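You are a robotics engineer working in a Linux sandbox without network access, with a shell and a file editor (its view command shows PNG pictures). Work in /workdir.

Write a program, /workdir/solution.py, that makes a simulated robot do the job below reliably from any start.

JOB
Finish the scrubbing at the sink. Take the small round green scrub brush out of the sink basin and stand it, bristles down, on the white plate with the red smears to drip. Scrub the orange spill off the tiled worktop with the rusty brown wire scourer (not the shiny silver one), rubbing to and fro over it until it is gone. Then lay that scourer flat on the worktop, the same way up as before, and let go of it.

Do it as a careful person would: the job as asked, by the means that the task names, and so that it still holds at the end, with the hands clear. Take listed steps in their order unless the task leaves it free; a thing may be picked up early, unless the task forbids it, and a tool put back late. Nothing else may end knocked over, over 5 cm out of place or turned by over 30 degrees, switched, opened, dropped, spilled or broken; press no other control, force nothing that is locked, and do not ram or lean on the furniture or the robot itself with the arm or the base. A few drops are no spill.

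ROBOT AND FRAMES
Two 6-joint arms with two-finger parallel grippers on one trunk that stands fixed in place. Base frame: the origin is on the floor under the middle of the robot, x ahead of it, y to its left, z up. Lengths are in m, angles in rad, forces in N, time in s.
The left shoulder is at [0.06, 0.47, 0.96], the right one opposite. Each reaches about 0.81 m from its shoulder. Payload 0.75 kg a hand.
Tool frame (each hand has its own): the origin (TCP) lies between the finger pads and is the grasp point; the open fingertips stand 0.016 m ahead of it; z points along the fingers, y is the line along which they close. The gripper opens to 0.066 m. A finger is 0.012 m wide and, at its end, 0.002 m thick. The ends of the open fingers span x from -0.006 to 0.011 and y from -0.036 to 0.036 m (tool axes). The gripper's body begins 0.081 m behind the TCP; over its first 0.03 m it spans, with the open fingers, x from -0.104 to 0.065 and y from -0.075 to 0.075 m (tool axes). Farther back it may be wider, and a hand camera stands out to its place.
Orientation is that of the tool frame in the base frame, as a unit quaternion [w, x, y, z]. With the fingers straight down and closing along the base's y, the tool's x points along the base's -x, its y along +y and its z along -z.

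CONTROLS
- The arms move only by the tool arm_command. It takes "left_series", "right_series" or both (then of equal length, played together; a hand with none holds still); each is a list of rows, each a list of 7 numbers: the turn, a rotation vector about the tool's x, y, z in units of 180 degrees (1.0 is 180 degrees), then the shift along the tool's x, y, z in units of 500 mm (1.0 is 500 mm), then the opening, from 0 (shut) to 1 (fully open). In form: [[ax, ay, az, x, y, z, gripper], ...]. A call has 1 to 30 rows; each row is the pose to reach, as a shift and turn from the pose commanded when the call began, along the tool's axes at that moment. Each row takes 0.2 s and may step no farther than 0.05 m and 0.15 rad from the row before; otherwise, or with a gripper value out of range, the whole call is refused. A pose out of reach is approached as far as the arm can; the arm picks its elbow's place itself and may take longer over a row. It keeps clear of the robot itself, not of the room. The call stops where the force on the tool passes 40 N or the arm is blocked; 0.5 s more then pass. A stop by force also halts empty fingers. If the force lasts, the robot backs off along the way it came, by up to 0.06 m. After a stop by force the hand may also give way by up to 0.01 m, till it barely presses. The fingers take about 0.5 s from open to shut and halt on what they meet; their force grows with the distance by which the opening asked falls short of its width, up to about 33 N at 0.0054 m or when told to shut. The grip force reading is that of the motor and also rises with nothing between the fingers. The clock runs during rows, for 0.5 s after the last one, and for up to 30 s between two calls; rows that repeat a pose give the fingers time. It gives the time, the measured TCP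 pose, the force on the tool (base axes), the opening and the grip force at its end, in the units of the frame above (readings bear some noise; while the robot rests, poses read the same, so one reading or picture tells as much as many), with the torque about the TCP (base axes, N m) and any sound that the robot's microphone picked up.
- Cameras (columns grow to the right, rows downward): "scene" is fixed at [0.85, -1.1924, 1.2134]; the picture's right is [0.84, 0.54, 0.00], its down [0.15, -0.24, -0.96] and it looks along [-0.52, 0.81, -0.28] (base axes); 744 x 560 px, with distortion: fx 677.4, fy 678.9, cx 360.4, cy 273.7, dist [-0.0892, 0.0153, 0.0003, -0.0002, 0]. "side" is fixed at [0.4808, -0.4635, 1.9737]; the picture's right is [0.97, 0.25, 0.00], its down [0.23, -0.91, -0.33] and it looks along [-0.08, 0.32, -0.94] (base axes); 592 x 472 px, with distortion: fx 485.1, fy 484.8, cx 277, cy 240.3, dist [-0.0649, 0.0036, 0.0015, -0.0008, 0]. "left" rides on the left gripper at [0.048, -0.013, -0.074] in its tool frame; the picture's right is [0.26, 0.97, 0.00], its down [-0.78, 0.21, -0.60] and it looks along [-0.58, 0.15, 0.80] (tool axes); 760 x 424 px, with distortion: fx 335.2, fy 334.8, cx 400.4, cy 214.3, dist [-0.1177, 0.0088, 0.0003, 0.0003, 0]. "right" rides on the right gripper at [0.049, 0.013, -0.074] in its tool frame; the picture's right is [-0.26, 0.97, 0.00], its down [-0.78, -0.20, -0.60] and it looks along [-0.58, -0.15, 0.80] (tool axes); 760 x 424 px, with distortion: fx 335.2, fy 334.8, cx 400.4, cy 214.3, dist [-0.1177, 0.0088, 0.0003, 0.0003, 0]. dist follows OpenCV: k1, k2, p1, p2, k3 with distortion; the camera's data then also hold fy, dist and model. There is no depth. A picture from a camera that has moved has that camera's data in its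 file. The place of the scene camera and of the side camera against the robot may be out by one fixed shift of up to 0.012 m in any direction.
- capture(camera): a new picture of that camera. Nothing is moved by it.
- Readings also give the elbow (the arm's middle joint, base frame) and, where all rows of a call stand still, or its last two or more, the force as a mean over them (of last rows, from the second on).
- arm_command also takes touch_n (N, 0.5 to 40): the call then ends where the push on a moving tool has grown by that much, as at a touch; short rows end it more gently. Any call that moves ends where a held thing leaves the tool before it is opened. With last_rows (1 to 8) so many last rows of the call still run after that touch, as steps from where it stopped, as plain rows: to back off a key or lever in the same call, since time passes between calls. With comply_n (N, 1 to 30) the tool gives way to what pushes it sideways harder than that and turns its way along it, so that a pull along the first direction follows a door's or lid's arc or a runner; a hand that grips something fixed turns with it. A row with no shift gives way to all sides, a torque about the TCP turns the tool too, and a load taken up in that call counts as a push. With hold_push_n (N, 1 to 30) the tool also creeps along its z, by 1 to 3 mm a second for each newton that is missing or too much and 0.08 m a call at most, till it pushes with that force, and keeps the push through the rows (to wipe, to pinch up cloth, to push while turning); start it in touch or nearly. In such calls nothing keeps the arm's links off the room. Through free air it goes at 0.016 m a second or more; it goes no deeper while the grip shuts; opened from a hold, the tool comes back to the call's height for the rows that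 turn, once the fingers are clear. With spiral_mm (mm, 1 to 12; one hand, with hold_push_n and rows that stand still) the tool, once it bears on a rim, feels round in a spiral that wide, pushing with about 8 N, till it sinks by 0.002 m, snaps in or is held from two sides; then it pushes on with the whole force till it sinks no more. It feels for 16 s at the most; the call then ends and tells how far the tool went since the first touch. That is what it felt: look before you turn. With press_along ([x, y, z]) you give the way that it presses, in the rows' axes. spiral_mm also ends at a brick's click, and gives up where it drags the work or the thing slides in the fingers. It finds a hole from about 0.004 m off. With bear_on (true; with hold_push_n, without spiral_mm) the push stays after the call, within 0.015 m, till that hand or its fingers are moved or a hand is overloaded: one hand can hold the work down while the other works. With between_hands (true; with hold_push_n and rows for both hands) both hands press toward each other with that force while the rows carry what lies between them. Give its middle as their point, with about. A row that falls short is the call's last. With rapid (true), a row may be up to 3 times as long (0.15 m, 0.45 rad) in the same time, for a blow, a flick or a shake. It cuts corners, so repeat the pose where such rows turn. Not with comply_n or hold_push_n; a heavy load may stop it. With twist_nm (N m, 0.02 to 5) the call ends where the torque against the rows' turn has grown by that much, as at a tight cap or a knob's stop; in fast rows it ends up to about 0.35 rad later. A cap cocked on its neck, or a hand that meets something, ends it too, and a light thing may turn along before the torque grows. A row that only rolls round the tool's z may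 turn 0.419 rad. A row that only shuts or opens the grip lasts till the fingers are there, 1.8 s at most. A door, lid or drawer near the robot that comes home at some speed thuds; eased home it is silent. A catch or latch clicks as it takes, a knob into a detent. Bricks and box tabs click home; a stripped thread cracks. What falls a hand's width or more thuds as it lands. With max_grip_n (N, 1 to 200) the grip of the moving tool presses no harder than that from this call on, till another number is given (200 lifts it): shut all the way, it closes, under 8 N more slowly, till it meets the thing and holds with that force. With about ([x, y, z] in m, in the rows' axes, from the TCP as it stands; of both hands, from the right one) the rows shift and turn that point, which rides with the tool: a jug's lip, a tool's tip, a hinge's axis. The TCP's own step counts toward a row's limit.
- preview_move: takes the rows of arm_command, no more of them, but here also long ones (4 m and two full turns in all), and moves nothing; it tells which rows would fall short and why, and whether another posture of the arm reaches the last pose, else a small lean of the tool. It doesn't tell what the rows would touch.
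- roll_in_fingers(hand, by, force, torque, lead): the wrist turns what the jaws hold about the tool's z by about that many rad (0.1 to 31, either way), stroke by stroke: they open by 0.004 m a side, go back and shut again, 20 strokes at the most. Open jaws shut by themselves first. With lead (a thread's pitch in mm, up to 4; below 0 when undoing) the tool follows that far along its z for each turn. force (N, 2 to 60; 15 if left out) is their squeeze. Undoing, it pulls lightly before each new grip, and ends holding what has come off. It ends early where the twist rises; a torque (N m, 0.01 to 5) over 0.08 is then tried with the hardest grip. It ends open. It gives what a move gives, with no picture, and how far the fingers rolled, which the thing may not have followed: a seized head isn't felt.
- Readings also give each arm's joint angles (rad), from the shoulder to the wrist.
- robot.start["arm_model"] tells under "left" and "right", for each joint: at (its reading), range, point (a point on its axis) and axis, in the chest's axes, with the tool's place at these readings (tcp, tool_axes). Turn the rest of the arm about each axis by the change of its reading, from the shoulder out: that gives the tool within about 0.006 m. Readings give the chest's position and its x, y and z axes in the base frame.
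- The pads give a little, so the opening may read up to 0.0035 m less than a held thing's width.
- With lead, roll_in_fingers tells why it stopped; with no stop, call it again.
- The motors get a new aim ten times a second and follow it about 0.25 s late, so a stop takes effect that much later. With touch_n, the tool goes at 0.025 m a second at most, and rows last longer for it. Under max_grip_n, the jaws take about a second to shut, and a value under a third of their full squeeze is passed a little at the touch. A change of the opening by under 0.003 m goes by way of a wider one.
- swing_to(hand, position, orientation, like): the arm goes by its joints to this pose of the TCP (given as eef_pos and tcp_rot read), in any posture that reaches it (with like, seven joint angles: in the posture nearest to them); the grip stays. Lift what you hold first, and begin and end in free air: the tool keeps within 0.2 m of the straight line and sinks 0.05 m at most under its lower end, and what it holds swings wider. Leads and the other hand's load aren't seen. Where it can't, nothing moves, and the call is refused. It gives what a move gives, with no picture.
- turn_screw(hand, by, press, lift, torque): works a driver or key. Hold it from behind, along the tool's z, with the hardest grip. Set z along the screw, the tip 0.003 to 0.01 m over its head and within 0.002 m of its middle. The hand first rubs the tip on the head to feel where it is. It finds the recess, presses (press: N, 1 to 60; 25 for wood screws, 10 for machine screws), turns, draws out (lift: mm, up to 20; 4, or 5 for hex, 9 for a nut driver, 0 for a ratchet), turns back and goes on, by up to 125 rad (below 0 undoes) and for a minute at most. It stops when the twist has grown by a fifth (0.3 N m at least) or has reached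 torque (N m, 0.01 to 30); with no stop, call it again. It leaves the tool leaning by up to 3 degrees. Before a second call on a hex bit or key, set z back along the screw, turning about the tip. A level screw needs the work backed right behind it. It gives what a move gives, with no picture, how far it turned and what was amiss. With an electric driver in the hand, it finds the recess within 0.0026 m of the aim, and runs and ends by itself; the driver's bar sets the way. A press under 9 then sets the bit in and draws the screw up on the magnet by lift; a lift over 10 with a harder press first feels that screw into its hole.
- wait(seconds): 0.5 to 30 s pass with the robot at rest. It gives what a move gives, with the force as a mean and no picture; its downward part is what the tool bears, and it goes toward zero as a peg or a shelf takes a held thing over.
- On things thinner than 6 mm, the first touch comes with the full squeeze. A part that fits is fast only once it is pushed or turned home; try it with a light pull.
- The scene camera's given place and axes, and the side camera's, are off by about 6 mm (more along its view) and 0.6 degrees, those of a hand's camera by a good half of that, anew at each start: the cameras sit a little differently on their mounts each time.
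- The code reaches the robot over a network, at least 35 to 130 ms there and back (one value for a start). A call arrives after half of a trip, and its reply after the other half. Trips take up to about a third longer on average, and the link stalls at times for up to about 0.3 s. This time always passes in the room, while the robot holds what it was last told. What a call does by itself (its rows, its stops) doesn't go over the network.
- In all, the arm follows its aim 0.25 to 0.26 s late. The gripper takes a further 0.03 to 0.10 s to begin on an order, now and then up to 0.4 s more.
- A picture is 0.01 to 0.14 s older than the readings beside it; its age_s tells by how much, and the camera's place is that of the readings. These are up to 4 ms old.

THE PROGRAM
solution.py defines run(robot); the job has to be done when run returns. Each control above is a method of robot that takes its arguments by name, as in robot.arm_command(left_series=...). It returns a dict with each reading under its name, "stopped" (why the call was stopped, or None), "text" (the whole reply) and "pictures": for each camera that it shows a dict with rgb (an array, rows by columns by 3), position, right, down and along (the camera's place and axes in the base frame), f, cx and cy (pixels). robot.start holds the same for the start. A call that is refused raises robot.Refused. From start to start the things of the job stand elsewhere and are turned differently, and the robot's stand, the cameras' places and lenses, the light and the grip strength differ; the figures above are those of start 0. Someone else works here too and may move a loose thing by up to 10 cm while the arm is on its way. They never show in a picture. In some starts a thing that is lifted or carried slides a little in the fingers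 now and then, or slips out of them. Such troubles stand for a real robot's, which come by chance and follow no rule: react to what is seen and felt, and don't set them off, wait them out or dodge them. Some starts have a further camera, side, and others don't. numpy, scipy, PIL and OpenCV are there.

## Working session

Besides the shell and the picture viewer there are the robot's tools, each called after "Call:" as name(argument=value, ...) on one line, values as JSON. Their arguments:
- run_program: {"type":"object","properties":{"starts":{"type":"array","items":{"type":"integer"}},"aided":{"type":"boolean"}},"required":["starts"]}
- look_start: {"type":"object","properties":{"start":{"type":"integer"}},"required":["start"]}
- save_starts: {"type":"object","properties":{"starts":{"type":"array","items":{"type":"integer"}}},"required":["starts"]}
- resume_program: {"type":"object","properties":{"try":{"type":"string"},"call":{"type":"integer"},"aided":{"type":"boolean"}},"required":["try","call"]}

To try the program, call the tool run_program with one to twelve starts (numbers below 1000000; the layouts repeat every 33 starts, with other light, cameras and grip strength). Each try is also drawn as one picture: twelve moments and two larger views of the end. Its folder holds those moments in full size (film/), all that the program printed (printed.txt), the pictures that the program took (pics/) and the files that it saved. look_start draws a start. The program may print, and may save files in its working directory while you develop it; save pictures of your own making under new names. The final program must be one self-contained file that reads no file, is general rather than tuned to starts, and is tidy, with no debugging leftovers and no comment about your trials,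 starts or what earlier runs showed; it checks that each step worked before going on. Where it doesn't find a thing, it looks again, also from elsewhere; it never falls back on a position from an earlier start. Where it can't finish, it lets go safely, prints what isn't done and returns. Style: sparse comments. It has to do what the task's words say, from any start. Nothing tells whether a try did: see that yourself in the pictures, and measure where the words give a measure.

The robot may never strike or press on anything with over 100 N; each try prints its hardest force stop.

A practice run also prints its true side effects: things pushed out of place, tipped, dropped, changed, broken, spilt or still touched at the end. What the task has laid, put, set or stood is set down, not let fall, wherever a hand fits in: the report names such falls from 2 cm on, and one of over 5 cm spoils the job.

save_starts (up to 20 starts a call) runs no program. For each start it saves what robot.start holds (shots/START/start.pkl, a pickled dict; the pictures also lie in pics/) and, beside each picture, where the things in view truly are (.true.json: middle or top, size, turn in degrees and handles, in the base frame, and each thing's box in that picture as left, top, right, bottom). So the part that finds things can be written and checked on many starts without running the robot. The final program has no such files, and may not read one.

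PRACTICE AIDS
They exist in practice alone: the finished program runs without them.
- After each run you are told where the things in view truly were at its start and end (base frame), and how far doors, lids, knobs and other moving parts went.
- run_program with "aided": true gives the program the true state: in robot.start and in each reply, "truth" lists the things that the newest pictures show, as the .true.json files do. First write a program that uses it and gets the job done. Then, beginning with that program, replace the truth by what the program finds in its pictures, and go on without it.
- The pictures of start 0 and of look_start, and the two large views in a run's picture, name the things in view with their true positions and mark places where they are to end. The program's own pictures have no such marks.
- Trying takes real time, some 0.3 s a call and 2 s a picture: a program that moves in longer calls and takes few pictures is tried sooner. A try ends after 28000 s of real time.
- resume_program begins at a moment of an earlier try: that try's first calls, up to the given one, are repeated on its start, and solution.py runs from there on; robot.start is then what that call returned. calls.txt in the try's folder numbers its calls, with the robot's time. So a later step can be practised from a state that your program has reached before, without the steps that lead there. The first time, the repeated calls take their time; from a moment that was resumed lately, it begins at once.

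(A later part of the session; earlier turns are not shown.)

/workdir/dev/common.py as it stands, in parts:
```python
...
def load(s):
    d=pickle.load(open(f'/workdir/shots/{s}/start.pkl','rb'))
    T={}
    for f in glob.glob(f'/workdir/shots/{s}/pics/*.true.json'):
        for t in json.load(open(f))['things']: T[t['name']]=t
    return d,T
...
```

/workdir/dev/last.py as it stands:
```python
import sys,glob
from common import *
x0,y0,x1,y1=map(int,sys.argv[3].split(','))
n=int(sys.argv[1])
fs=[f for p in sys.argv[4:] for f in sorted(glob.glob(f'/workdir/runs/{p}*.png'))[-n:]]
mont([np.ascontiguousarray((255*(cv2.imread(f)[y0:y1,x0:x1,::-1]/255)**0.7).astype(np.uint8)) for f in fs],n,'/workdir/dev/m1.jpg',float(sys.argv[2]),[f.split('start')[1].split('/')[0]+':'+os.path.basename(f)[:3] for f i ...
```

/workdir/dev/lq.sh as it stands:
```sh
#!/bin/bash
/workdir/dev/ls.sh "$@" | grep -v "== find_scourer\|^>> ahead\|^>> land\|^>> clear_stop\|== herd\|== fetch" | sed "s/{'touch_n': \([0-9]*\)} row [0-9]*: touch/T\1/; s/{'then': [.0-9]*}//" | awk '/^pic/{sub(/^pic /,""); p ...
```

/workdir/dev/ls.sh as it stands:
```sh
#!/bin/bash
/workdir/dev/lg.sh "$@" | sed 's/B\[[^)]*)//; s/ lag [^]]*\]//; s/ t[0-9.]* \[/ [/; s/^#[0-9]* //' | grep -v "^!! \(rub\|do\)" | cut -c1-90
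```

Call:
run_program(starts=[1,32,15,4], aided=true)

```text
start 1: the program ran to its end; ended at 275 s after 188 calls; force stops 0; side effects: none; picture: runs/029_start1/film.png
truly, at the start (base frame, m): palm scrub brush middle [0.659, -0.24, 0.723], turned 67.0 degrees; side plate middle [0.55, 0.12, 0.913], turned -90.0 degrees; worn rusty scourer middle [0.476, 0.303, 0.92], turned 50.0 degrees; tiled worktop top [0.62, 0.77, 0.903], turned -90.0 degrees; dish brush middle [0.685, 0.275, 0.923], turned -86.0 degrees; top drawer middle [0.552, 0.32, 0.767], slid to 0.0 (shut 0.0, open 0.64)
truly, at the end (base frame, m): palm scrub brush middle [0.576, 0.104, 0.936], turned 117.0 degrees; side plate middle [0.587, 0.123, 0.913], turned -97.0 degrees; worn rusty scourer middle [0.408, 0.145, 0.92]; tiled worktop top [0.62, 0.77, 0.903], turned -90.0 degrees; cereal bowl middle [0.6, 0.5, 0.937], turned -90.0 degrees; rubber sink stopper middle [0.37, 0.75, 0.917], turned -90.0 degrees; top drawer middle [0.552, 0.32, 0.767], slid to 0.0 (shut 0.0, open 0.64)
truly, parts that move: top drawer slides from 0 (shut) to 640 (open) mm: 0 at the start, 0 to 0 on the way, 0 at the end; cream cleanser flip lid turns from 0 (shut) to 150 (open) degrees: -0 at the start, -0 to -0 on the way, -0 at the end; tap spout turns from 0 (shut) to 55 (open) degrees: 0 at the start, 0 to 0 on the way, 0 at the end; temperature knob turns from 0 (shut) to 80 (open) degrees: -0 at the start, -0 to -0 on the way, -0 at the end; tap lever turns from 0 (shut) to 28 (open) degrees: 0 at the start, 0 to 0 on the way, 0 at the end; soap pump slides from 0 (shut) to 13 (open) mm: -0 at the start, -0 to -0 on the way, -0 at the end; second drawer slides from 0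 (shut) to 640 (open) mm: 0 at the start, 0 to 0 on the way, 0 at the end; spray bottle trigger turns from 0 (shut) to 20 (open) degrees: -0 at the start, -0 to -0 on the way, -0 at the end
real 616 s; failures: []

start 32: the program ran to its end; ended at 118 s after 79 calls; force stops 0; side effects: none; picture: runs/029_start32/film.png
truly, at the start (base frame, m): palm scrub brush middle [0.649, -0.415, 0.723], turned 32.0 degrees; side plate middle [0.55, -0.08, 0.913], turned -90.0 degrees; worn rusty scourer middle [0.393, 0.157, 0.92], turned 139.0 degrees; tiled worktop top [0.62, 0.57, 0.903], turned -90.0 degrees; top drawer middle [0.552, 0.12, 0.767], slid to 0.0 (shut 0.0, open 0.64); cereal bowl middle [0.6, 0.3, 0.937], turned -90.0 degrees; dish brush middle [0.685, 0.075, 0.923], turned -86.0 degrees
truly, at the end (base frame, m): palm scrub brush middle [0.548, -0.08, 0.936], turned 40.0 degrees; side plate middle [0.55, -0.08, 0.913], turned -90.0 degrees; worn rusty scourer middle [0.393, 0.157, 0.92], turned 139.0 degrees; rubber sink stopper middle [0.37, 0.55, 0.917], turned -90.0 degrees; sponge middle [0.4, 0.75, 0.919]; cereal bowl middle [0.6, 0.3, 0.937], turned -90.0 degrees
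truly, parts that move: top drawer slides from 0 (shut) to 640 (open) mm: 0 at the start, 0 to 0 on the way, 0 at the end; cream cleanser flip lid turns from 0 (shut) to 150 (open) degrees: -0 at the start, -0 to -0 on the way, -0 at the end; tap spout turns from 0 (shut) to 55 (open) degrees: 0 at the start, 0 to 0 on the way, 0 at the end; temperature knob turns from 0 (shut) to 80 (open) degrees: -0 at the start, -0 to -0 on the way, -0 at the end; tap lever turns from 0 (shut) to 28 (open) degrees: 0 at the start, 0 to 0 on the way, 0 at the end; soap pump slides from 0 (shut) to 13 (open) mm: -0 at the start, -0 to -0 on the way, -0 at the end; left sink cupboard door turns from 0 (shut) to 88 (open) degrees: 0 at the start, 0 to 0 on the way, 0 at the end; spray bottle trigger turns from 0 (shut) to 20 (open) degrees: -0 at the start, -0 to -0 on the way, -0 at the end
Trying again: the brush met nothing to stand on.
Not done: scrubbing the spill away and laying the scourer flat (the right arm stopped on its way: out of reach).
real 181 s; failures: ['the brush met nothing to stand on', 'the right arm stopped on its way: out of reach']

start 15: the program ran to its end; ended at 107 s after 72 calls; force stops 0; side effects: brush tipped; picture: runs/029_start15/film.png
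truly, at the start (base frame, m): palm scrub brush middle [0.598, -0.141, 0.723], turned 63.0 degrees; side plate middle [0.6, 0.17, 0.913], turned -90.0 degrees; worn rusty scourer middle [0.613, 0.335, 0.92], turned -151.0 degrees; tiled worktop top [0.67, 0.82, 0.903], turned -90.0 degrees
truly, at the end (base frame, m): palm scrub brush middle [0.39, 0.147, 0.931], turned 131.0 degrees; side plate middle [0.6, 0.17, 0.913], turned -90.0 degrees; worn rusty scourer middle [0.613, 0.335, 0.92], turned -151.0 degrees; tiled worktop top [0.67, 0.82, 0.903], turned -90.0 degrees; cereal bowl middle [0.65, 0.55, 0.937], turned -90.0 degrees; rubber sink stopper middle [0.42, 0.8, 0.917], turned -90.0 degrees; top drawer middle [0.602, 0.37, 0.767], slid to 0.0 (shut 0.0, open 0.64)
truly, parts that move: top drawer slides from 0 (shut) to 640 (open) mm: 0 at the start, 0 to 0 on the way, 0 at the end; cream cleanser flip lid turns from 0 (shut) to 150 (open) degrees: -0 at the start, -0 to -0 on the way, -0 at the end; tap spout turns from 0 (shut) to 55 (open) degrees: 0 at the start, 0 to 0 on the way, 0 at the end; temperature knob turns from 0 (shut) to 80 (open) degrees: -0 at the start, -0 to -0 on the way, -0 at the end; tap lever turns from 0 (shut) to 28 (open) degrees: 0 at the start, 0 to 0 on the way, 0 at the end; soap pump slides from 0 (shut) to 13 (open) mm: -0 at the start, -0 to -0 on the way, -0 at the end; dispenser neck turns from 0 (shut) to 60 (open) degrees: 0 at the start, 0 to 0 on the way, 0 at the end
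Trying again: the left arm stopped on its way: stopped in row 13 (left hand): the held thing left the tool; the commanded pose is now the measured one.
Not done: standing the brush on the plate; scrubbing the spill away and laying the scourer flat (the brush was not found).
real 164 s; failures: ['the brush was not found', 'the left arm stopped on its way: stopped in row 13 (left hand): the held thing left the tool; the commanded pose is now the measured one']

start 4: the program ran to its end; ended at 274 s after 180 calls; force stops 0; side effects: none; picture: runs/029_start4/film.png
truly, at the start (base frame, m): palm scrub brush middle [0.526, -0.195, 0.723], turned -39.0 degrees; side plate middle [0.55, 0.22, 0.913], turned -90.0 degrees; worn rusty scourer middle [0.429, 0.398, 0.92], turned -95.0 degrees; cereal bowl middle [0.6, 0.6, 0.937], turned -90.0 degrees; dish brush middle [0.685, 0.375, 0.923], turned -86.0 degrees; top drawer middle [0.552, 0.42, 0.767], slid to 0.0 (shut 0.0, open 0.64)
truly, at the end (base frame, m): palm scrub brush middle [0.587, 0.216, 0.936], turned -31.0 degrees; side plate middle [0.581, 0.218, 0.913], turned -94.0 degrees; worn rusty scourer middle [0.317, 0.221, 0.921]; cereal bowl middle [0.6, 0.6, 0.937], turned -90.0 degrees; top drawer middle [0.552, 0.42, 0.767], slid to 0.0 (shut 0.0, open 0.64); rubber sink stopper middle [0.37, 0.85, 0.917], turned -90.0 degrees; dish brush middle [0.685, 0.375, 0.923], turned -86.0 degrees
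truly, parts that move: top drawer slides from 0 (shut) to 640 (open) mm: 0 at the start, 0 to 0 on the way, 0 at the end; cream cleanser flip lid turns from 0 (shut) to 150 (open) degrees: -0 at the start, -0 to -0 on the way, -0 at the end; tap spout turns from 0 (shut) to 55 (open) degrees: 0 at the start, 0 to 0 on the way, 0 at the end; temperature knob turns from 0 (shut) to 80 (open) degrees: -0 at the start, -0 to -0 on the way, -0 at the end; tap lever turns from 0 (shut) to 28 (open) degrees: 0 at the start, 0 to 0 on the way, 0 at the end; dispenser neck turns from 0 (shut) to 60 (open) degrees: 0 at the start, 0 to 0 on the way, 0 at the end; soap pump slides from 0 (shut) to 13 (open) mm: -0 at the start, -0 to -0 on the way, -0 at the end; second drawer slides from 0 (shut) to 640 (open) mm: 0 at the start, 0 to 0 on the way, 0 at the end
real 589 s; failures: []
```

```bash
cd /workdir; dev/lq.sh 029_start15 '>> survey' | cut -c1-230
```

```text
>> survey
l n9 [.3069 .4681 1.0866] <y-0 t1 l-1> Fz 7.6 w .066 .0 | side S[.613 .335 .92] -151.0)
 == locate ([.4463 .0233] 1)
r n15 [.3554 -.0621 1.0847] <y51 t11 l-1> Fz -11.8 w .066 .1 | right S[.613 .335 .92] -151.0)
 == locate ([.4371 .0265] .8226)
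 == locate ([.5992 .1722] 1)
 == spill [.4501 .1584] contrast .34 2373 False
>> find_spill [.4501 .1584]
>> find_plate
r n14 [.3095 -.4664 1.0845] <y0 t1 l0> Fz 4.8 w .066 .1 
l n12 [.5169 .2001 1.0413] <y-29 t11 l-0> Fz -10.5 w .066 .0 | left S[.613 .335 .92] -151.0)
 == locate ([.6012 .1719] .7833)
 == find_plate View
l n12 [.3123 .4683 1.0856] <y-0 t1 l-1> Fz 6.7 w .066 .1 
>> overlook
r n15 [.2933 -.0464 1.0934] <y53 t17 l-1> Fz -10.9 w .066 .1 | right S[.613 .335 .92] -151.0)
 == locate ([.6005 .1807] .75)
>> overlook
r n1 [.294 -.045 1.0929] <y54 t17 l-0> Fz -9.0 w .066 .1 | right S[.613 .335 .92] -151.0)
 == locate ([.5978 .1678] 1)
>> map_spill View
 == spill [.4384 .1612] contrast .35 3099 True
 == map_spill True
>> do
>> seek () | side S[.613 .335 .92] -151.0)
r n9 [.4861 -.1952 1.0131] <y39 t-0 l-0> Fz -10.2 w .066 .1 | right S[.613 .335 .92] -151.0)
 == find_brush Brush{middle=[.5982 -.1384 .7187] yaw=1.079 misfit=.1759 share=1}
>> choose Brush{middle=[.5982 -.1384 .7187] yaw=1.079 misfit=.1759 share=1}
 == plan_brush_grip (inf None
 == plan_brush_grip (7.675 <y62 t20 l0> -.236)
 == choose (right False)
>> pick right Brush{middle=[.5982 -.1384 .7187] yaw=1.079 misfit=.1759 share=1} [.4711 -.0
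 == plan_brush_grip (7.675 <y62 t20 l0> -.236)
r n12 [.5834 -.1734 .7988] <y62 t20 l-0> Fz 5.6 w .066 .0 | right S[.613 .335 .92] -151.0)
 == find_brush Brush{middle=[.6027 -.1425 .7233] yaw=1.043 misfit=.1889 share=1}
r n3 [.5918 -.161 .7688] <y62 t19 l0> Fz 4.1 w .066 .1 
r n1 [.5938 -.1571 .7728] <y62 t20 l0> Fz 2.8 w .066 .0 
r n1 [.5957 -.1561 .7769] <y62 t20 l0> Fz 1.4 w .066 .1 | right S[.613 .335 .92] -151.0)
 == find_brush Brush{middle=[.6016 -.1424 .7234] yaw=1.036 misfit=.2698 share=1}
r n2 [.5969 -.1509 .7614] <y62 t20 l-0> Fz 5.6 w .066 .1 
r n1 [.597 -.1508 .758] <y62 t20 l-0> Fz 5.8 w .066 .1 | right S[.613 .335 .92] -151.0)
 == find_brush Brush{middle=[.6014 -.1426 .7231] yaw=1.076 misfit=.5486 share=1}
r n3 [.6034 -.1402 .7242] <y62 t20 l-0> Fz 6.9 w .066 .1 
r n1 [.6038 -.1398 .7239] <y62 t20 l-0> Fz 6.2 w .0555 33.1 
 == pick <y48 t20 l0>
>> carry right [.4711 -.0115 .915] <y48 t20 l0>
r n18 [.4736 -.0133 .9799] <y48 t19 l-0> Fz -8.6 w .0542 28.6 
r n1 [.4765 -.0079 .9752] <y48 t20 l-0> Fz 5.8 w .0542 29.2 
r n1 [.4722 -.0084 .9643] <y48 t19 l0> Fz 4.9 w .0542 29.4 
r n1 [.4716 -.0084 .9684] <y48 t20 l0> Fz 5.1 w .0542 29.2 
>> put right .915
r n25 [.4709 -.0103 .9409] <y48 t21 l-0> Fz -5.8 w .0542 29.2 T5
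r n11 [.4711 -.0102 .9405] <y48 t21 l-0> Fz -6.4 w .0542 29.7 T5
>> let_go right
r n1 [.4715 -.0097 .9407] <y48 t21 l-0> Fz 2.0 w .066 .1 
r n6 [.4538 -.0262 1.0052] <y48 t21 l0> Fz -.8 w .066 .0 
>> seek ([.4711 -.0115 .943])
r n17 [.3101 -.4709 1.0864] <y0 t2 l1> Fz 5.7 w .066 .0 
l n15 [.3982 .0528 1.0596] <y-49 t17 l-0> Fz -12.1 w .066 .0 | left S[.613 .335 .92] -151.0)
 == find_brush None
 == find_brush Brush{middle=[.4719 -.016 .9376] yaw=.9124 misfit=.2183 share=1}
>> choose Brush{middle=[.4719 -.016 .9376] yaw=.9124 misfit=.2183 share=1}
 == plan_brush_grip (2.126 <y-110 t40 l5> 1.403)
 == plan_brush_grip (.0115 <y53 t20 l0> -.08134)
 == choose (left True)
>> pick left Brush{middle=[.4719 -.016 .9376] yaw=.9124 misfit=.2183 share=1} [.5978 .1678
 == plan_brush_grip (2.126 <y-110 t40 l5> 1.403)
l n11 [.4904 .0453 .992] <y-109 t40 l4> Fz -7.4 w .066 .1 | left S[.613 .335 .92] -151.0)
 == find_brush Brush{middle=[.4691 -.0186 .9353] yaw=.7626 misfit=.2703 share=1}
l n3 [.4768 .0143 .9837] <y-110 t40 l5> Fz 3.7 w .066 .0 
l n1 [.4773 .0139 .9774] <y-110 t40 l5> Fz -2.3 w .066 .1 
l n1 [.4761 .0131 .9771] <y-110 t40 l5> Fz -4.0 w .066 .1 | left S[.613 .335 .92] -151.0)
 == find_brush Brush{middle=[.4692 -.0167 .9361] yaw=.7542 misfit=.2701 share=1}
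l n2 [.4733 .0032 .9706] <y-110 t40 l5> Fz 3.6 w .066 .0 
l n1 [.474 .003 .9655] <y-110 t40 l5> Fz 6.3 w .066 .1 | left S[.613 .335 .92] -151.0)
 == find_brush Brush{middle=[.4688 -.0165 .9364] yaw=.9005 misfit=.4165 share=1}
l n3 [.4659 -.0143 .9335] <y-110 t40 l4> Fz -2.6 w .066 .0 
l n1 [.4686 -.0201 .9384] <y-109 t40 l5> Fz -4.4 w .066 .1 
l n1 [.468 -.0208 .9399] <y-110 t40 l5> Fz -1.7 w .066 .0 
l n1 [.4674 -.0204 .9395] <y-110 t40 l5> Fz -.2 w .0555 32.9 
 == pick <y-29 t40 l5>
>> carry left [.5978 .1678 .908] <y-29 t40 l5>
l n15 [.5582 .1065 .9817] <y-55 t40 l4> Fz -3.4 w .0 25.7 row 13: the held thing left the
!! carry the left arm stopped on its way: row 13: the held thing left the tool; the comman
>> put_aside left
>> let_go left
l n1 [.5575 .1055 .9817] <y-55 t40 l4> Fz 1.8 w .066 .0 
l n6 [.5309 .1372 1.0409] <y-55 t41 l4> Fz 3.2 w .066 .0 
>> seek () | side S[.613 .335 .92] -151.0) | scene S[.613 .335 .92] -151.0)
l n14 [.3106 .4677 1.0857] <y-0 t2 l-1> Fz 6.6 w .066 .1 
r n12 [.5084 -.22 .9949] <y56 t-6 l-0> Fz -8.7 w .066 .1 | right S[.613 .335 .92] -151.0)
 == find_brush None
 == find_brush None
r n7 [.5513 -.2161 .9895] <y24 t17 l0> Fz 4.6 w .066 .0 | right S[.613 .335 .92] -151.0)
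 == find_brush None
 == find_brush None
r n7 [.5224 -.4155 1.0012] <y3 t-11 l1> Fz -8.5 w .066 .0 | right S[.613 .335 .92] -151.0)
 == find_brush None
 == find_brush None
r n4 [.6166 -.4365 .9998] <y11 t5 l1> Fz -8.6 w .066 .1 | right S[.613 .335 .92] -151.0)
 == find_brush None
 == find_brush None
l n12 [.5155 .1948 1.0735] <y-29 t11 l-0> Fz -14.6 w .066 .0 | left S[.613 .335 .92] -151.0)
 == find_brush None
 == find_brush None
l n6 [.39 .1046 1.0802] <y-46 t6 l0> Fz 6.7 w .066 .0 | left S[.613 .335 .92] -151.0)
 == find_brush None
 == find_brush None
l n8 [.4494 .3152 1.0916] <y-20 t-5 l-1> Fz -11.6 w .066 .0 | left S[.613 .335 .92] -151.0)
 == find_brush None
 == find_brush None
!! seek the brush was not found
l n7 [.3119 .4676 1.0843] <y-0 t1 l-1> Fz 8.3 w .066 .1 
r n12 [.312 -.4686 1.0818] <y1 t1 l1> Fz 6.4 w .066 .1 
```

View /workdir/runs/029_start15/film.png

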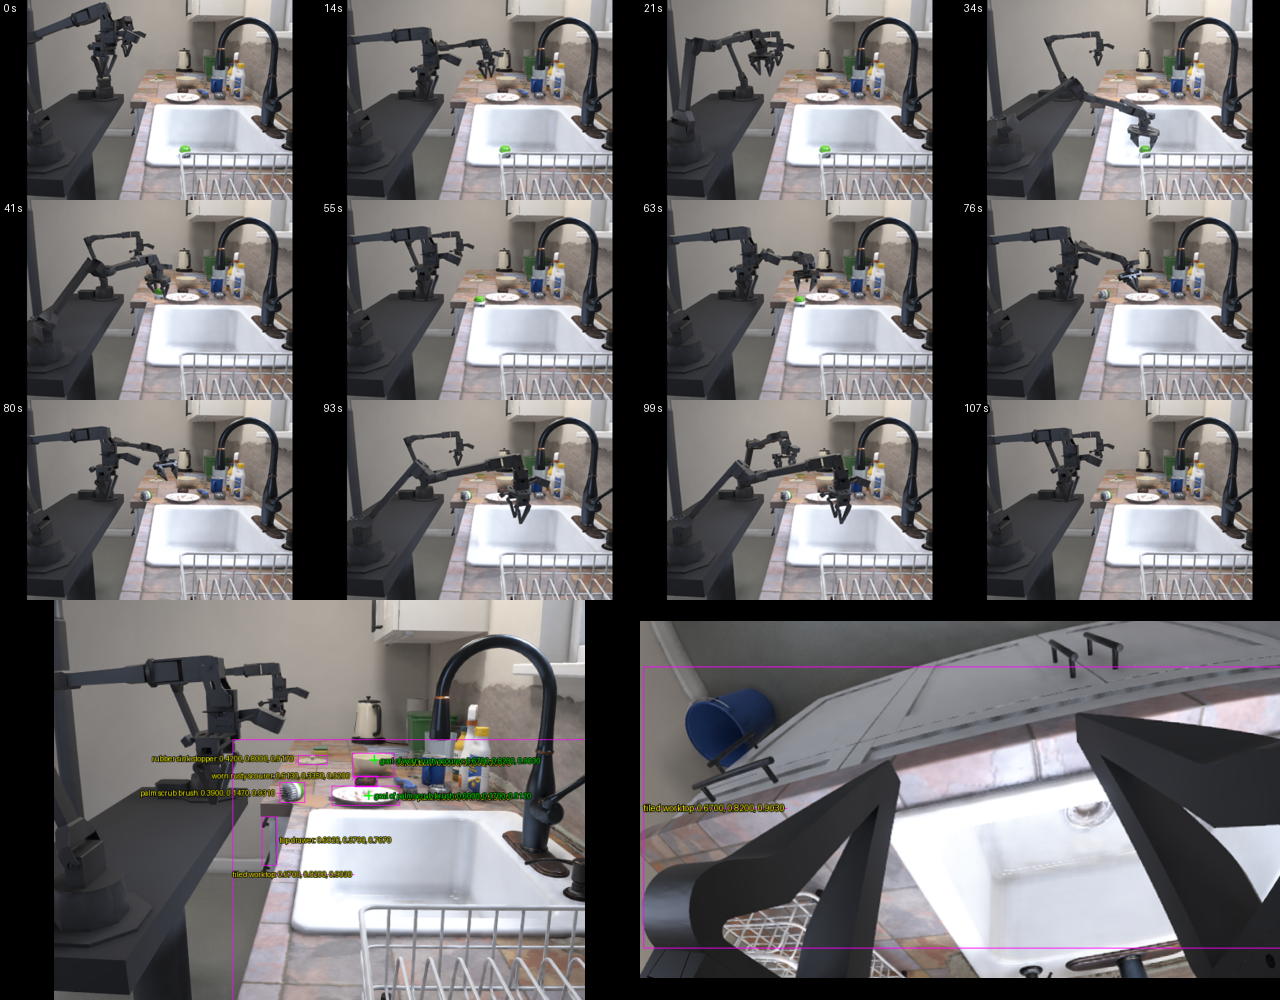

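```bash
cd /workdir; cat dev/ls.sh dev/lg.sh; dev/lq.sh 029_start32 '>> carry' | cut -c1-200 | sed 's/S\[.393 .157 .92\] 139.0)//' | awk 'NR<22 || NR>58'
```

```text
#!/bin/bash
/workdir/dev/lg.sh "$@" | sed 's/B\[[^)]*)//; s/ lag [^]]*\]//; s/ t[0-9.]* \[/ [/; s/^#[0-9]* //' | grep -v "^!! \(rub\|do\)" | cut -c1-90
#!/bin/bash
# lg.sh RUN from-pattern [to-pattern]
sed -n "/$2/,/${3:-Traceback}/p" runs/$1/log.txt | sed -n '/Traceback/q;p' | grep -v "^>> look_at\|== look_at\|== seek\|^>> sweep\|^>> seek_white\|== overlook\|^>> park" | sed "s/ F \[[^]]*, \([^]]*\)\]/ Fz \1/; s/('worn rusty', /S/; s/('palm scrub', /B/; s/, None)//; s/stopped in row/row/; s/ (left hand)//; s/ (right hand)//; s/, / /g; s/\b0\././g; s/the force on the tool changed.*/touch/; s/ middle=/ /; s/ axis=\[[^]]*\]//" | cut -c1-125

>> carry right [.5518 -.0869 .908] <y38 t25 l0>
r n21 [.5529 -.0872 .9735] <y38 t23 l-1> Fz -9.0 w .0562 32.5 
r n1 [.556 -.0836 .9622] <y38 t25 l-0> Fz 4.9 w .0562 33.0 
r n1 [.5534 -.0857 .9605] <y38 t25 l-0> Fz 3.8 w .0562 33.0 
r n1 [.5519 -.0858 .9606] <y38 t24 l-0> Fz -9.0 w .0562 32.8 
>> centre_over_plate right <y38 t25 l0>
>> overlook
l n13 [.3781 .1487 1.105] <y-78 t12 l0> Fz -11.6 w .066 .1 | left 
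 == locate ([.5521 -.0847] .4333)
>> put right .908
r n28 [.5516 -.0862 .9627] <y38 t25 l-0> Fz -4.0 w .0562 33.2 T5
r n21 [.5516 -.0862 .9616] <y38 t24 l-0> Fz -4.6 w .0562 32.7 T5
r n21 [.5518 -.0861 .9607] <y38 t24 l-0> Fz -3.3 w .0562 32.9 T5
r n20 [.551 -.0868 .9581] <y38 t24 l-0> Fz -7.2 w .0562 33.0 T10
r n20 [.5516 -.0864 .9576] <y38 t24 l-0> Fz -4.0 w .0562 32.6 T5
r n19 [.5513 -.0866 .9563] <y38 t24 l-0> Fz -6.8 w .0562 33.1 T10
r n19 [.5513 -.0862 .9566] <y38 t24 l-0> Fz -7.0 w .0562 32.9 T5
!! put the brush met nothing to stand on
>> put_aside right
r n21 [.5515 -.0865 .9559] <y38 t24 l-0> Fz -6.8 w .0562 32.9 T5
>> put right .908
r n22 [.5535 -.0832 .9573] <y38 t26 l0> Fz 4.6 w .0562 33.0 T5
r n19 [.5546 -.0842 .9376] <y38 t27 l-0> Fz -3.3 w .0562 33.3 T5
r n13 [.5544 -.0843 .9376] <y38 t27 l-0> Fz -3.2 w .0562 32.5 T5
>> let_go right
r n1 [.5543 -.0847 .9375] <y38 t27 l0> Fz -.4 w .066 .0 
r n6 [.5311 -.1026 1.004] <y39 t27 l-0> Fz 4.2 w .066 .1 
>> stands
>> find_plate
l n13 [.3048 .4763 1.0872] <y1 t2 l-1> Fz 5.1 w .066 .1 
r n4 [.4776 -.1253 1.0471] <y38 t11 l-1> Fz -12.5 w .066 .1 | right 
 == locate ([.5522 -.0824] .7)
 == find_plate View
 == find_brush Brush{middle=[.5499 -.0831 .9359] yaw=.7004 misfit=.1588 share=1}
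 == stands True
>> do
>> bare_spill
r n13 [.3096 -.4676 1.0982] <y0 t2 l-1> Fz 7.4 w .066 .2 
>> overlook
l n13 [.3764 .1534 1.1114] <y-78 t12 l1> Fz -12.1 w .066 .1 | left 
 == locate ([.5516 -.0842] .6333)
>> push_plate [.5768 -.0862]
 == plan_push (right 3.163 [-.9998 -.0209 .0])
r n32 [.3776 -.2027 1.0424] <y-136 t0 l1> Fz -7.6 w .066 .0 out of reach
r n14 [.3776 -.2023 1.0422] <y-136 t0 l1> Fz -6.6 w .066 .0 out of reach
!! push_plate the right arm stopped on its way: out of reach
!! bare_spill the right arm stopped on its way: out of reach
l n13 [.3041 .4731 1.0861] <y0 t2 l-2> Fz 4.7 w .066 .1 
r n22 [.3107 -.4666 1.0837] <y-0 t1 l1> Fz 5.0 w .066 .0 
```

```bash
cd /workdir; dev/lq.sh 029_start1 '>> slide' | cut -c1-150 | grep -v "^. n[12] .*w .0[12].* [0-9.]* $"; echo ======; dev/lq.sh 029_start4 '>> slide' | cut -c1-150 | grep  " A \|residue\|>> \|locate"
```

```text
>> slide .9895 | left S[.405 .184 .921] A .02356
l n4 [.4102 .1927 .9286] <y57 t-1 l-3> Fz -2.9 w .0659 .0 | left S[.396 .172 .921] A .02003
l n1 [.4105 .1921 .9288] <y57 t-1 l-3> Fz .2 w .0659 .1 
l n1 [.4104 .1919 .9277] <y57 t-1 l-3> Fz 2.3 w .0659 .0 
l n1 [.4113 .1913 .9267] <y57 t-1 l-3> Fz 5.0 w .0659 .1 
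l n4 [.4033 .1809 .9243] <y57 t-0 l-3> Fz 1.8 w .0659 .1 | left S[.395 .168 .92] A .009871
l n4 [.3977 .1722 .9235] <y57 t-0 l-3> Fz -2.7 w .0659 .1 | left S[.393 .164 .92] A .001531
l n2 [.3888 .1609 .9225] <y57 t-0 l-3> Fz -1.8 w .0659 .1 | left S[.392 .168 .92] A -.01768 | right S[.392 .168 .92]
l n3 [.4011 .1765 .9223] <y56 t-1 l-2> Fz -.1 w .0659 .0 | left S[.401 .175 .92] A -.006274
r n5 [.3559 .083 .9631] <y57 t55 l-0> Fz -4.5 w .0657 .0 
l n1 [.4012 .1774 .9224] <y56 t-1 l-2> Fz -5.5 w .0659 .0 
l n1 [.4008 .1781 .9234] <y56 t-1 l-2> Fz -7.0 w .0659 .0 
l n1 [.4003 .1794 .9245] <y57 t-1 l-2> Fz -8.5 w .0659 .1 | left S[.4 .178 .922] A -.007459
l n1 [.4011 .1798 .9277] <y56 t-1 l-2> Fz -6.5 w .0198 28.2 | left S[.401 .178 .923] | right S[.401 .178 .923]
>> scrub
r n11 [.2437 -.0982 1.1032] <y54 t18 l-1> Fz -9.1 w .0657 .1 
>> rub .025
l n20 [.3161 .1463 .9251] <y-51 t3 l0> Fz .6 w .0192 30.7 
l n12 [.3217 .1373 .9234] <y-52 t3 l0> Fz .4 w .0192 30.3 | left S[.323 .139 .921]
l n16 [.3235 .1132 .924] <y-54 t3 l0> Fz 4.6 w .0192 30.4 | left S[.324 .114 .921]
l n20 [.3346 .0959 .924] <y-54 t3 l0> Fz 4.6 w .0192 30.5 | left S[.335 .096 .921]
l n20 [.3499 .0825 .924] <y-54 t3 l0> Fz -2.9 w .0192 30.9 | left S[.351 .083 .921]
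l n20 [.3599 .0652 .926] <y-54 t3 l1> Fz .1 w .0192 30.0 | left S[.361 .066 .922]
l n16 [.3722 .0484 .9232] <y-54 t3 l1> Fz 5.5 w .0194 31.2 | left S[.373 .049 .921]
l n16 [.3879 .0357 .9231] <y-54 t3 l1> Fz 8.4 w .0194 30.9 | left S[.388 .036 .921]
l n12 [.4032 .023 .9245] <y-53 t3 l0> Fz 2.2 w .0192 30.3 | left S[.403 .023 .922]
l n6 [.3808 .1714 .9232] <y-43 t3 l-0> Fz 1.0 w .0192 30.7 
>> overlook
r n1 [.2449 -.0981 1.104] <y53 t18 l-1> Fz -1.4 w .0657 .0 | right S[.381 .174 .921]
 == locate ([.584 .116] .6667)
 == residue []
>> let_go
>> lay
l n16 [.3921 .1599 .9228] <y56 t-1 l-3> Fz -2.1 w .0192 30.8 
l n1 [.3917 .1593 .9223] <y57 t-1 l-3> Fz -3.9 w .0659 1.0 
l n5 [.3953 .1564 .9261] <y57 t-26 l-4> Fz 5.1 w .0659 .7 | left S[.392 .156 .923]
r n9 [.3652 .0835 .9941] <y56 t54 l-1> Fz -.2 w .0657 .1 | right S[.392 .156 .923]
>> lower_tips [.4001 .1371 .973] .029
r n1 [.3949 .1295 .946] <y57 t55 l1> Fz 9.5 w .0217 .2 | left S[.392 .156 .92]
l n7 [.4062 .1905 .9882] <y56 t-27 l-2> Fz -9.3 w .0659 1.3 
l n1 [.4137 .2027 1.0132] <y57 t-27 l-2> Fz -8.5 w .0659 .8 
r n5 [.384 .1124 .9776] <y57 t54 l0> Fz -2.1 w .0217 .0 
r n3 [.3479 .0622 1.0121] <y57 t54 l0> Fz -1.7 w .0657 .0 | left S[.406 .195 1.001]
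l n4 [.3943 .1601 .9266] <y57 t-26 l-3> Fz 7.4 w .0659 .7 | left S[.387 .158 .929]
r n5 [.3669 .0883 1.0003] <y56 t55 l-1> Fz 6.2 w .0657 .0 | right S[.387 .158 .929]
>> lower_tips [.3991 .1408 .973] .024
r n3 [.3985 .1355 .9512] <y56 t56 l-0> Fz 9.4 w .0219 .3 
r n1 [.4012 .1366 .9427] <y56 t57 l0> Fz 11.3 w .0219 .3 | left S[.39 .161 .92]
l n7 [.4076 .19 .9875] <y57 t-27 l-2> Fz -10.0 w .0655 .0 
l n1 [.4136 .2021 1.0145] <y57 t-27 l-2> Fz -9.3 w .0655 .0 
r n5 [.3861 .1181 .9647] <y56 t54 l0> Fz -3.2 w .0219 .2 
r n3 [.3522 .0681 .9964] <y57 t54 l-0> Fz .5 w .0657 .1 | left S[.408 .145 .92]
 == let_go [.3888 .1609 .9225]
>> seek ([.3888 .1609 .9225])
r n19 [.2987 -.4684 1.0867] <y-1 t1 l1> Fz -9.3 w .0657 .1 
l n18 [.3249 .1935 1.1233] <y-43 t-3 l-0> Fz -2.1 w .0655 .0 | left S[.408 .145 .92]
l n10 [.3089 .4694 1.0771] <y-0 t2 l-2> Fz 7.5 w .0655 .1 
======
>> slide 1.108 | left S[.338 .256 .921] A .02099
l n4 [.338 .2641 .9257] <y63 t-0 l-0> Fz .4 w .0659 .1 | left S[.328 .242 .921] A .0202
l n4 [.3316 .2495 .9231] <y64 t0 l0> Fz -2.7 w .0659 .0 | left S[.327 .235 .92] A .01019
l n4 [.3252 .2364 .9229] <y64 t0 l0> Fz -2.5 w .0659 .1 | left S[.324 .233 .92] A -.00307
l n2 [.3229 .2295 .9232] <y64 t0 l-0> Fz -1.4 w .0659 .0 | left S[.329 .235 .92] A -.01535 | right S[.329 .235 .92]
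l n3 [.3344 .2488 .9247] <y64 t0 l0> Fz -1.5 w .0659 .1 | left S[.338 .253 .922] A -.01212
r n5 [.3022 .1497 .9603] <y63 t54 l0> Fz -2.1 w .0659 .0 | left S[.337 .253 .922] A -.01264
>> scrub
>> rub .025
>> overlook
 == locate ([.576 .2144] .5833)
 == residue []
>> let_go
>> lay
>> lower_tips [.3349 .2133 .973] .029
>> lower_tips [.3346 .2165 .973] .024
>> seek ([.3229 .2295 .9232])
```

```bash
cd /workdir/dev; python3 last.py 9 0.42 150,0,650,424 029_start1/pics/ 029_start4/pics/
```

```text
(no output)
```

View /workdir/dev/m1.jpg

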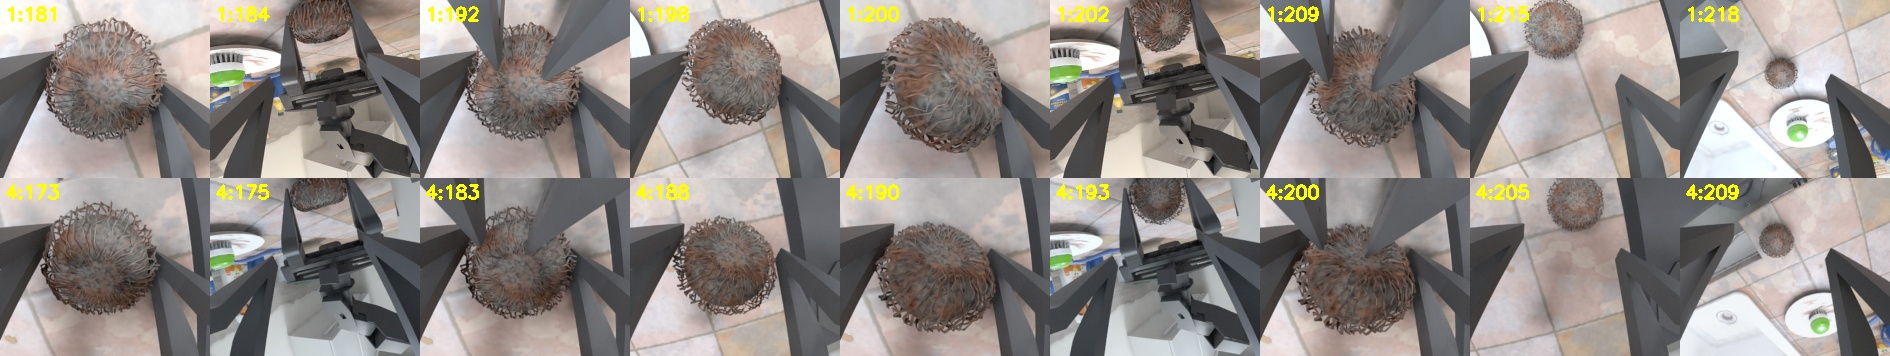

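```bash
cd /workdir/dev; python3 last.py 3 0.85 0,0,760,424 029_start15/pics/; ls ../runs/029_start15/pics | tail -6; cat helpers.py | head -30; grep "pic left" ../runs/029_start15/log.txt | tail -3; python3 -c "
import json;d=json.load(open('/workdir/shots/0/pics/000_side.true.json'));print([t for t in (d if isinstance(d,list) else d['things']) if 'palm' in t['name']])"
```

```text
079_left.json
079_left.png
082_left.json
082_left.png
084_left.json
084_left.png
from common import *
from core import *
CAM={'left':(np.array([0.0485,-0.0127,-0.0741]),np.array([[0.257,0.966,0],[-0.775,0.206,-0.597],[-0.577,0.154,0.802]])),
     'right':(np.array([0.0485,0.0127,-0.0741]),np.array([[-0.257,0.966,0],[-0.775,-0.206,-0.597],[-0.577,-0.154,0.802]]))}
def handview(f,shift=None,width=0.066):
    side='left' if 'left' in os.path.basename(f) else 'right'
    v=View(loadpic(f)); c,A=CAM[side]
    R=Rotation.from_matrix(v.axes.T@A).as_matrix(); p=v.position-R@c
    if shift is None: shift=camera_shift(v,p,R)
    if shift is None: shift=np.zeros(3)
    v.position=v.position+R@shift; v.hidden|=finger_mask(v,p,R,width); v.tool=(p,R); v.shift=shift; v.pivot=p; v.slack=0.035
    return v
STARTS=sorted(int(x) for x in os.listdir('/workdir/shots'))
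#66 pic left ('palm scrub', [0.39, 0.147, 0.931], 131.0) ('worn rusty', [0.613, 0.335, 0.92], -151.0)
#68 pic left ('palm scrub', [0.39, 0.147, 0.931], 131.0) ('worn rusty', [0.613, 0.335, 0.92], -151.0)
#70 pic left ('palm scrub', [0.39, 0.147, 0.931], 131.0) ('worn rusty', [0.613, 0.335, 0.92], -151.0)
[{'name': 'palm scrub brush', 'centre': [0.68, -0.418, 0.723], 'size': [0.065, 0.058, 0.054], 'yaw': -172.0, 'tilt': 0, 'foot_top_z': [0.696, 0.75], 'box': [344, 400, 372, 425]}]
```

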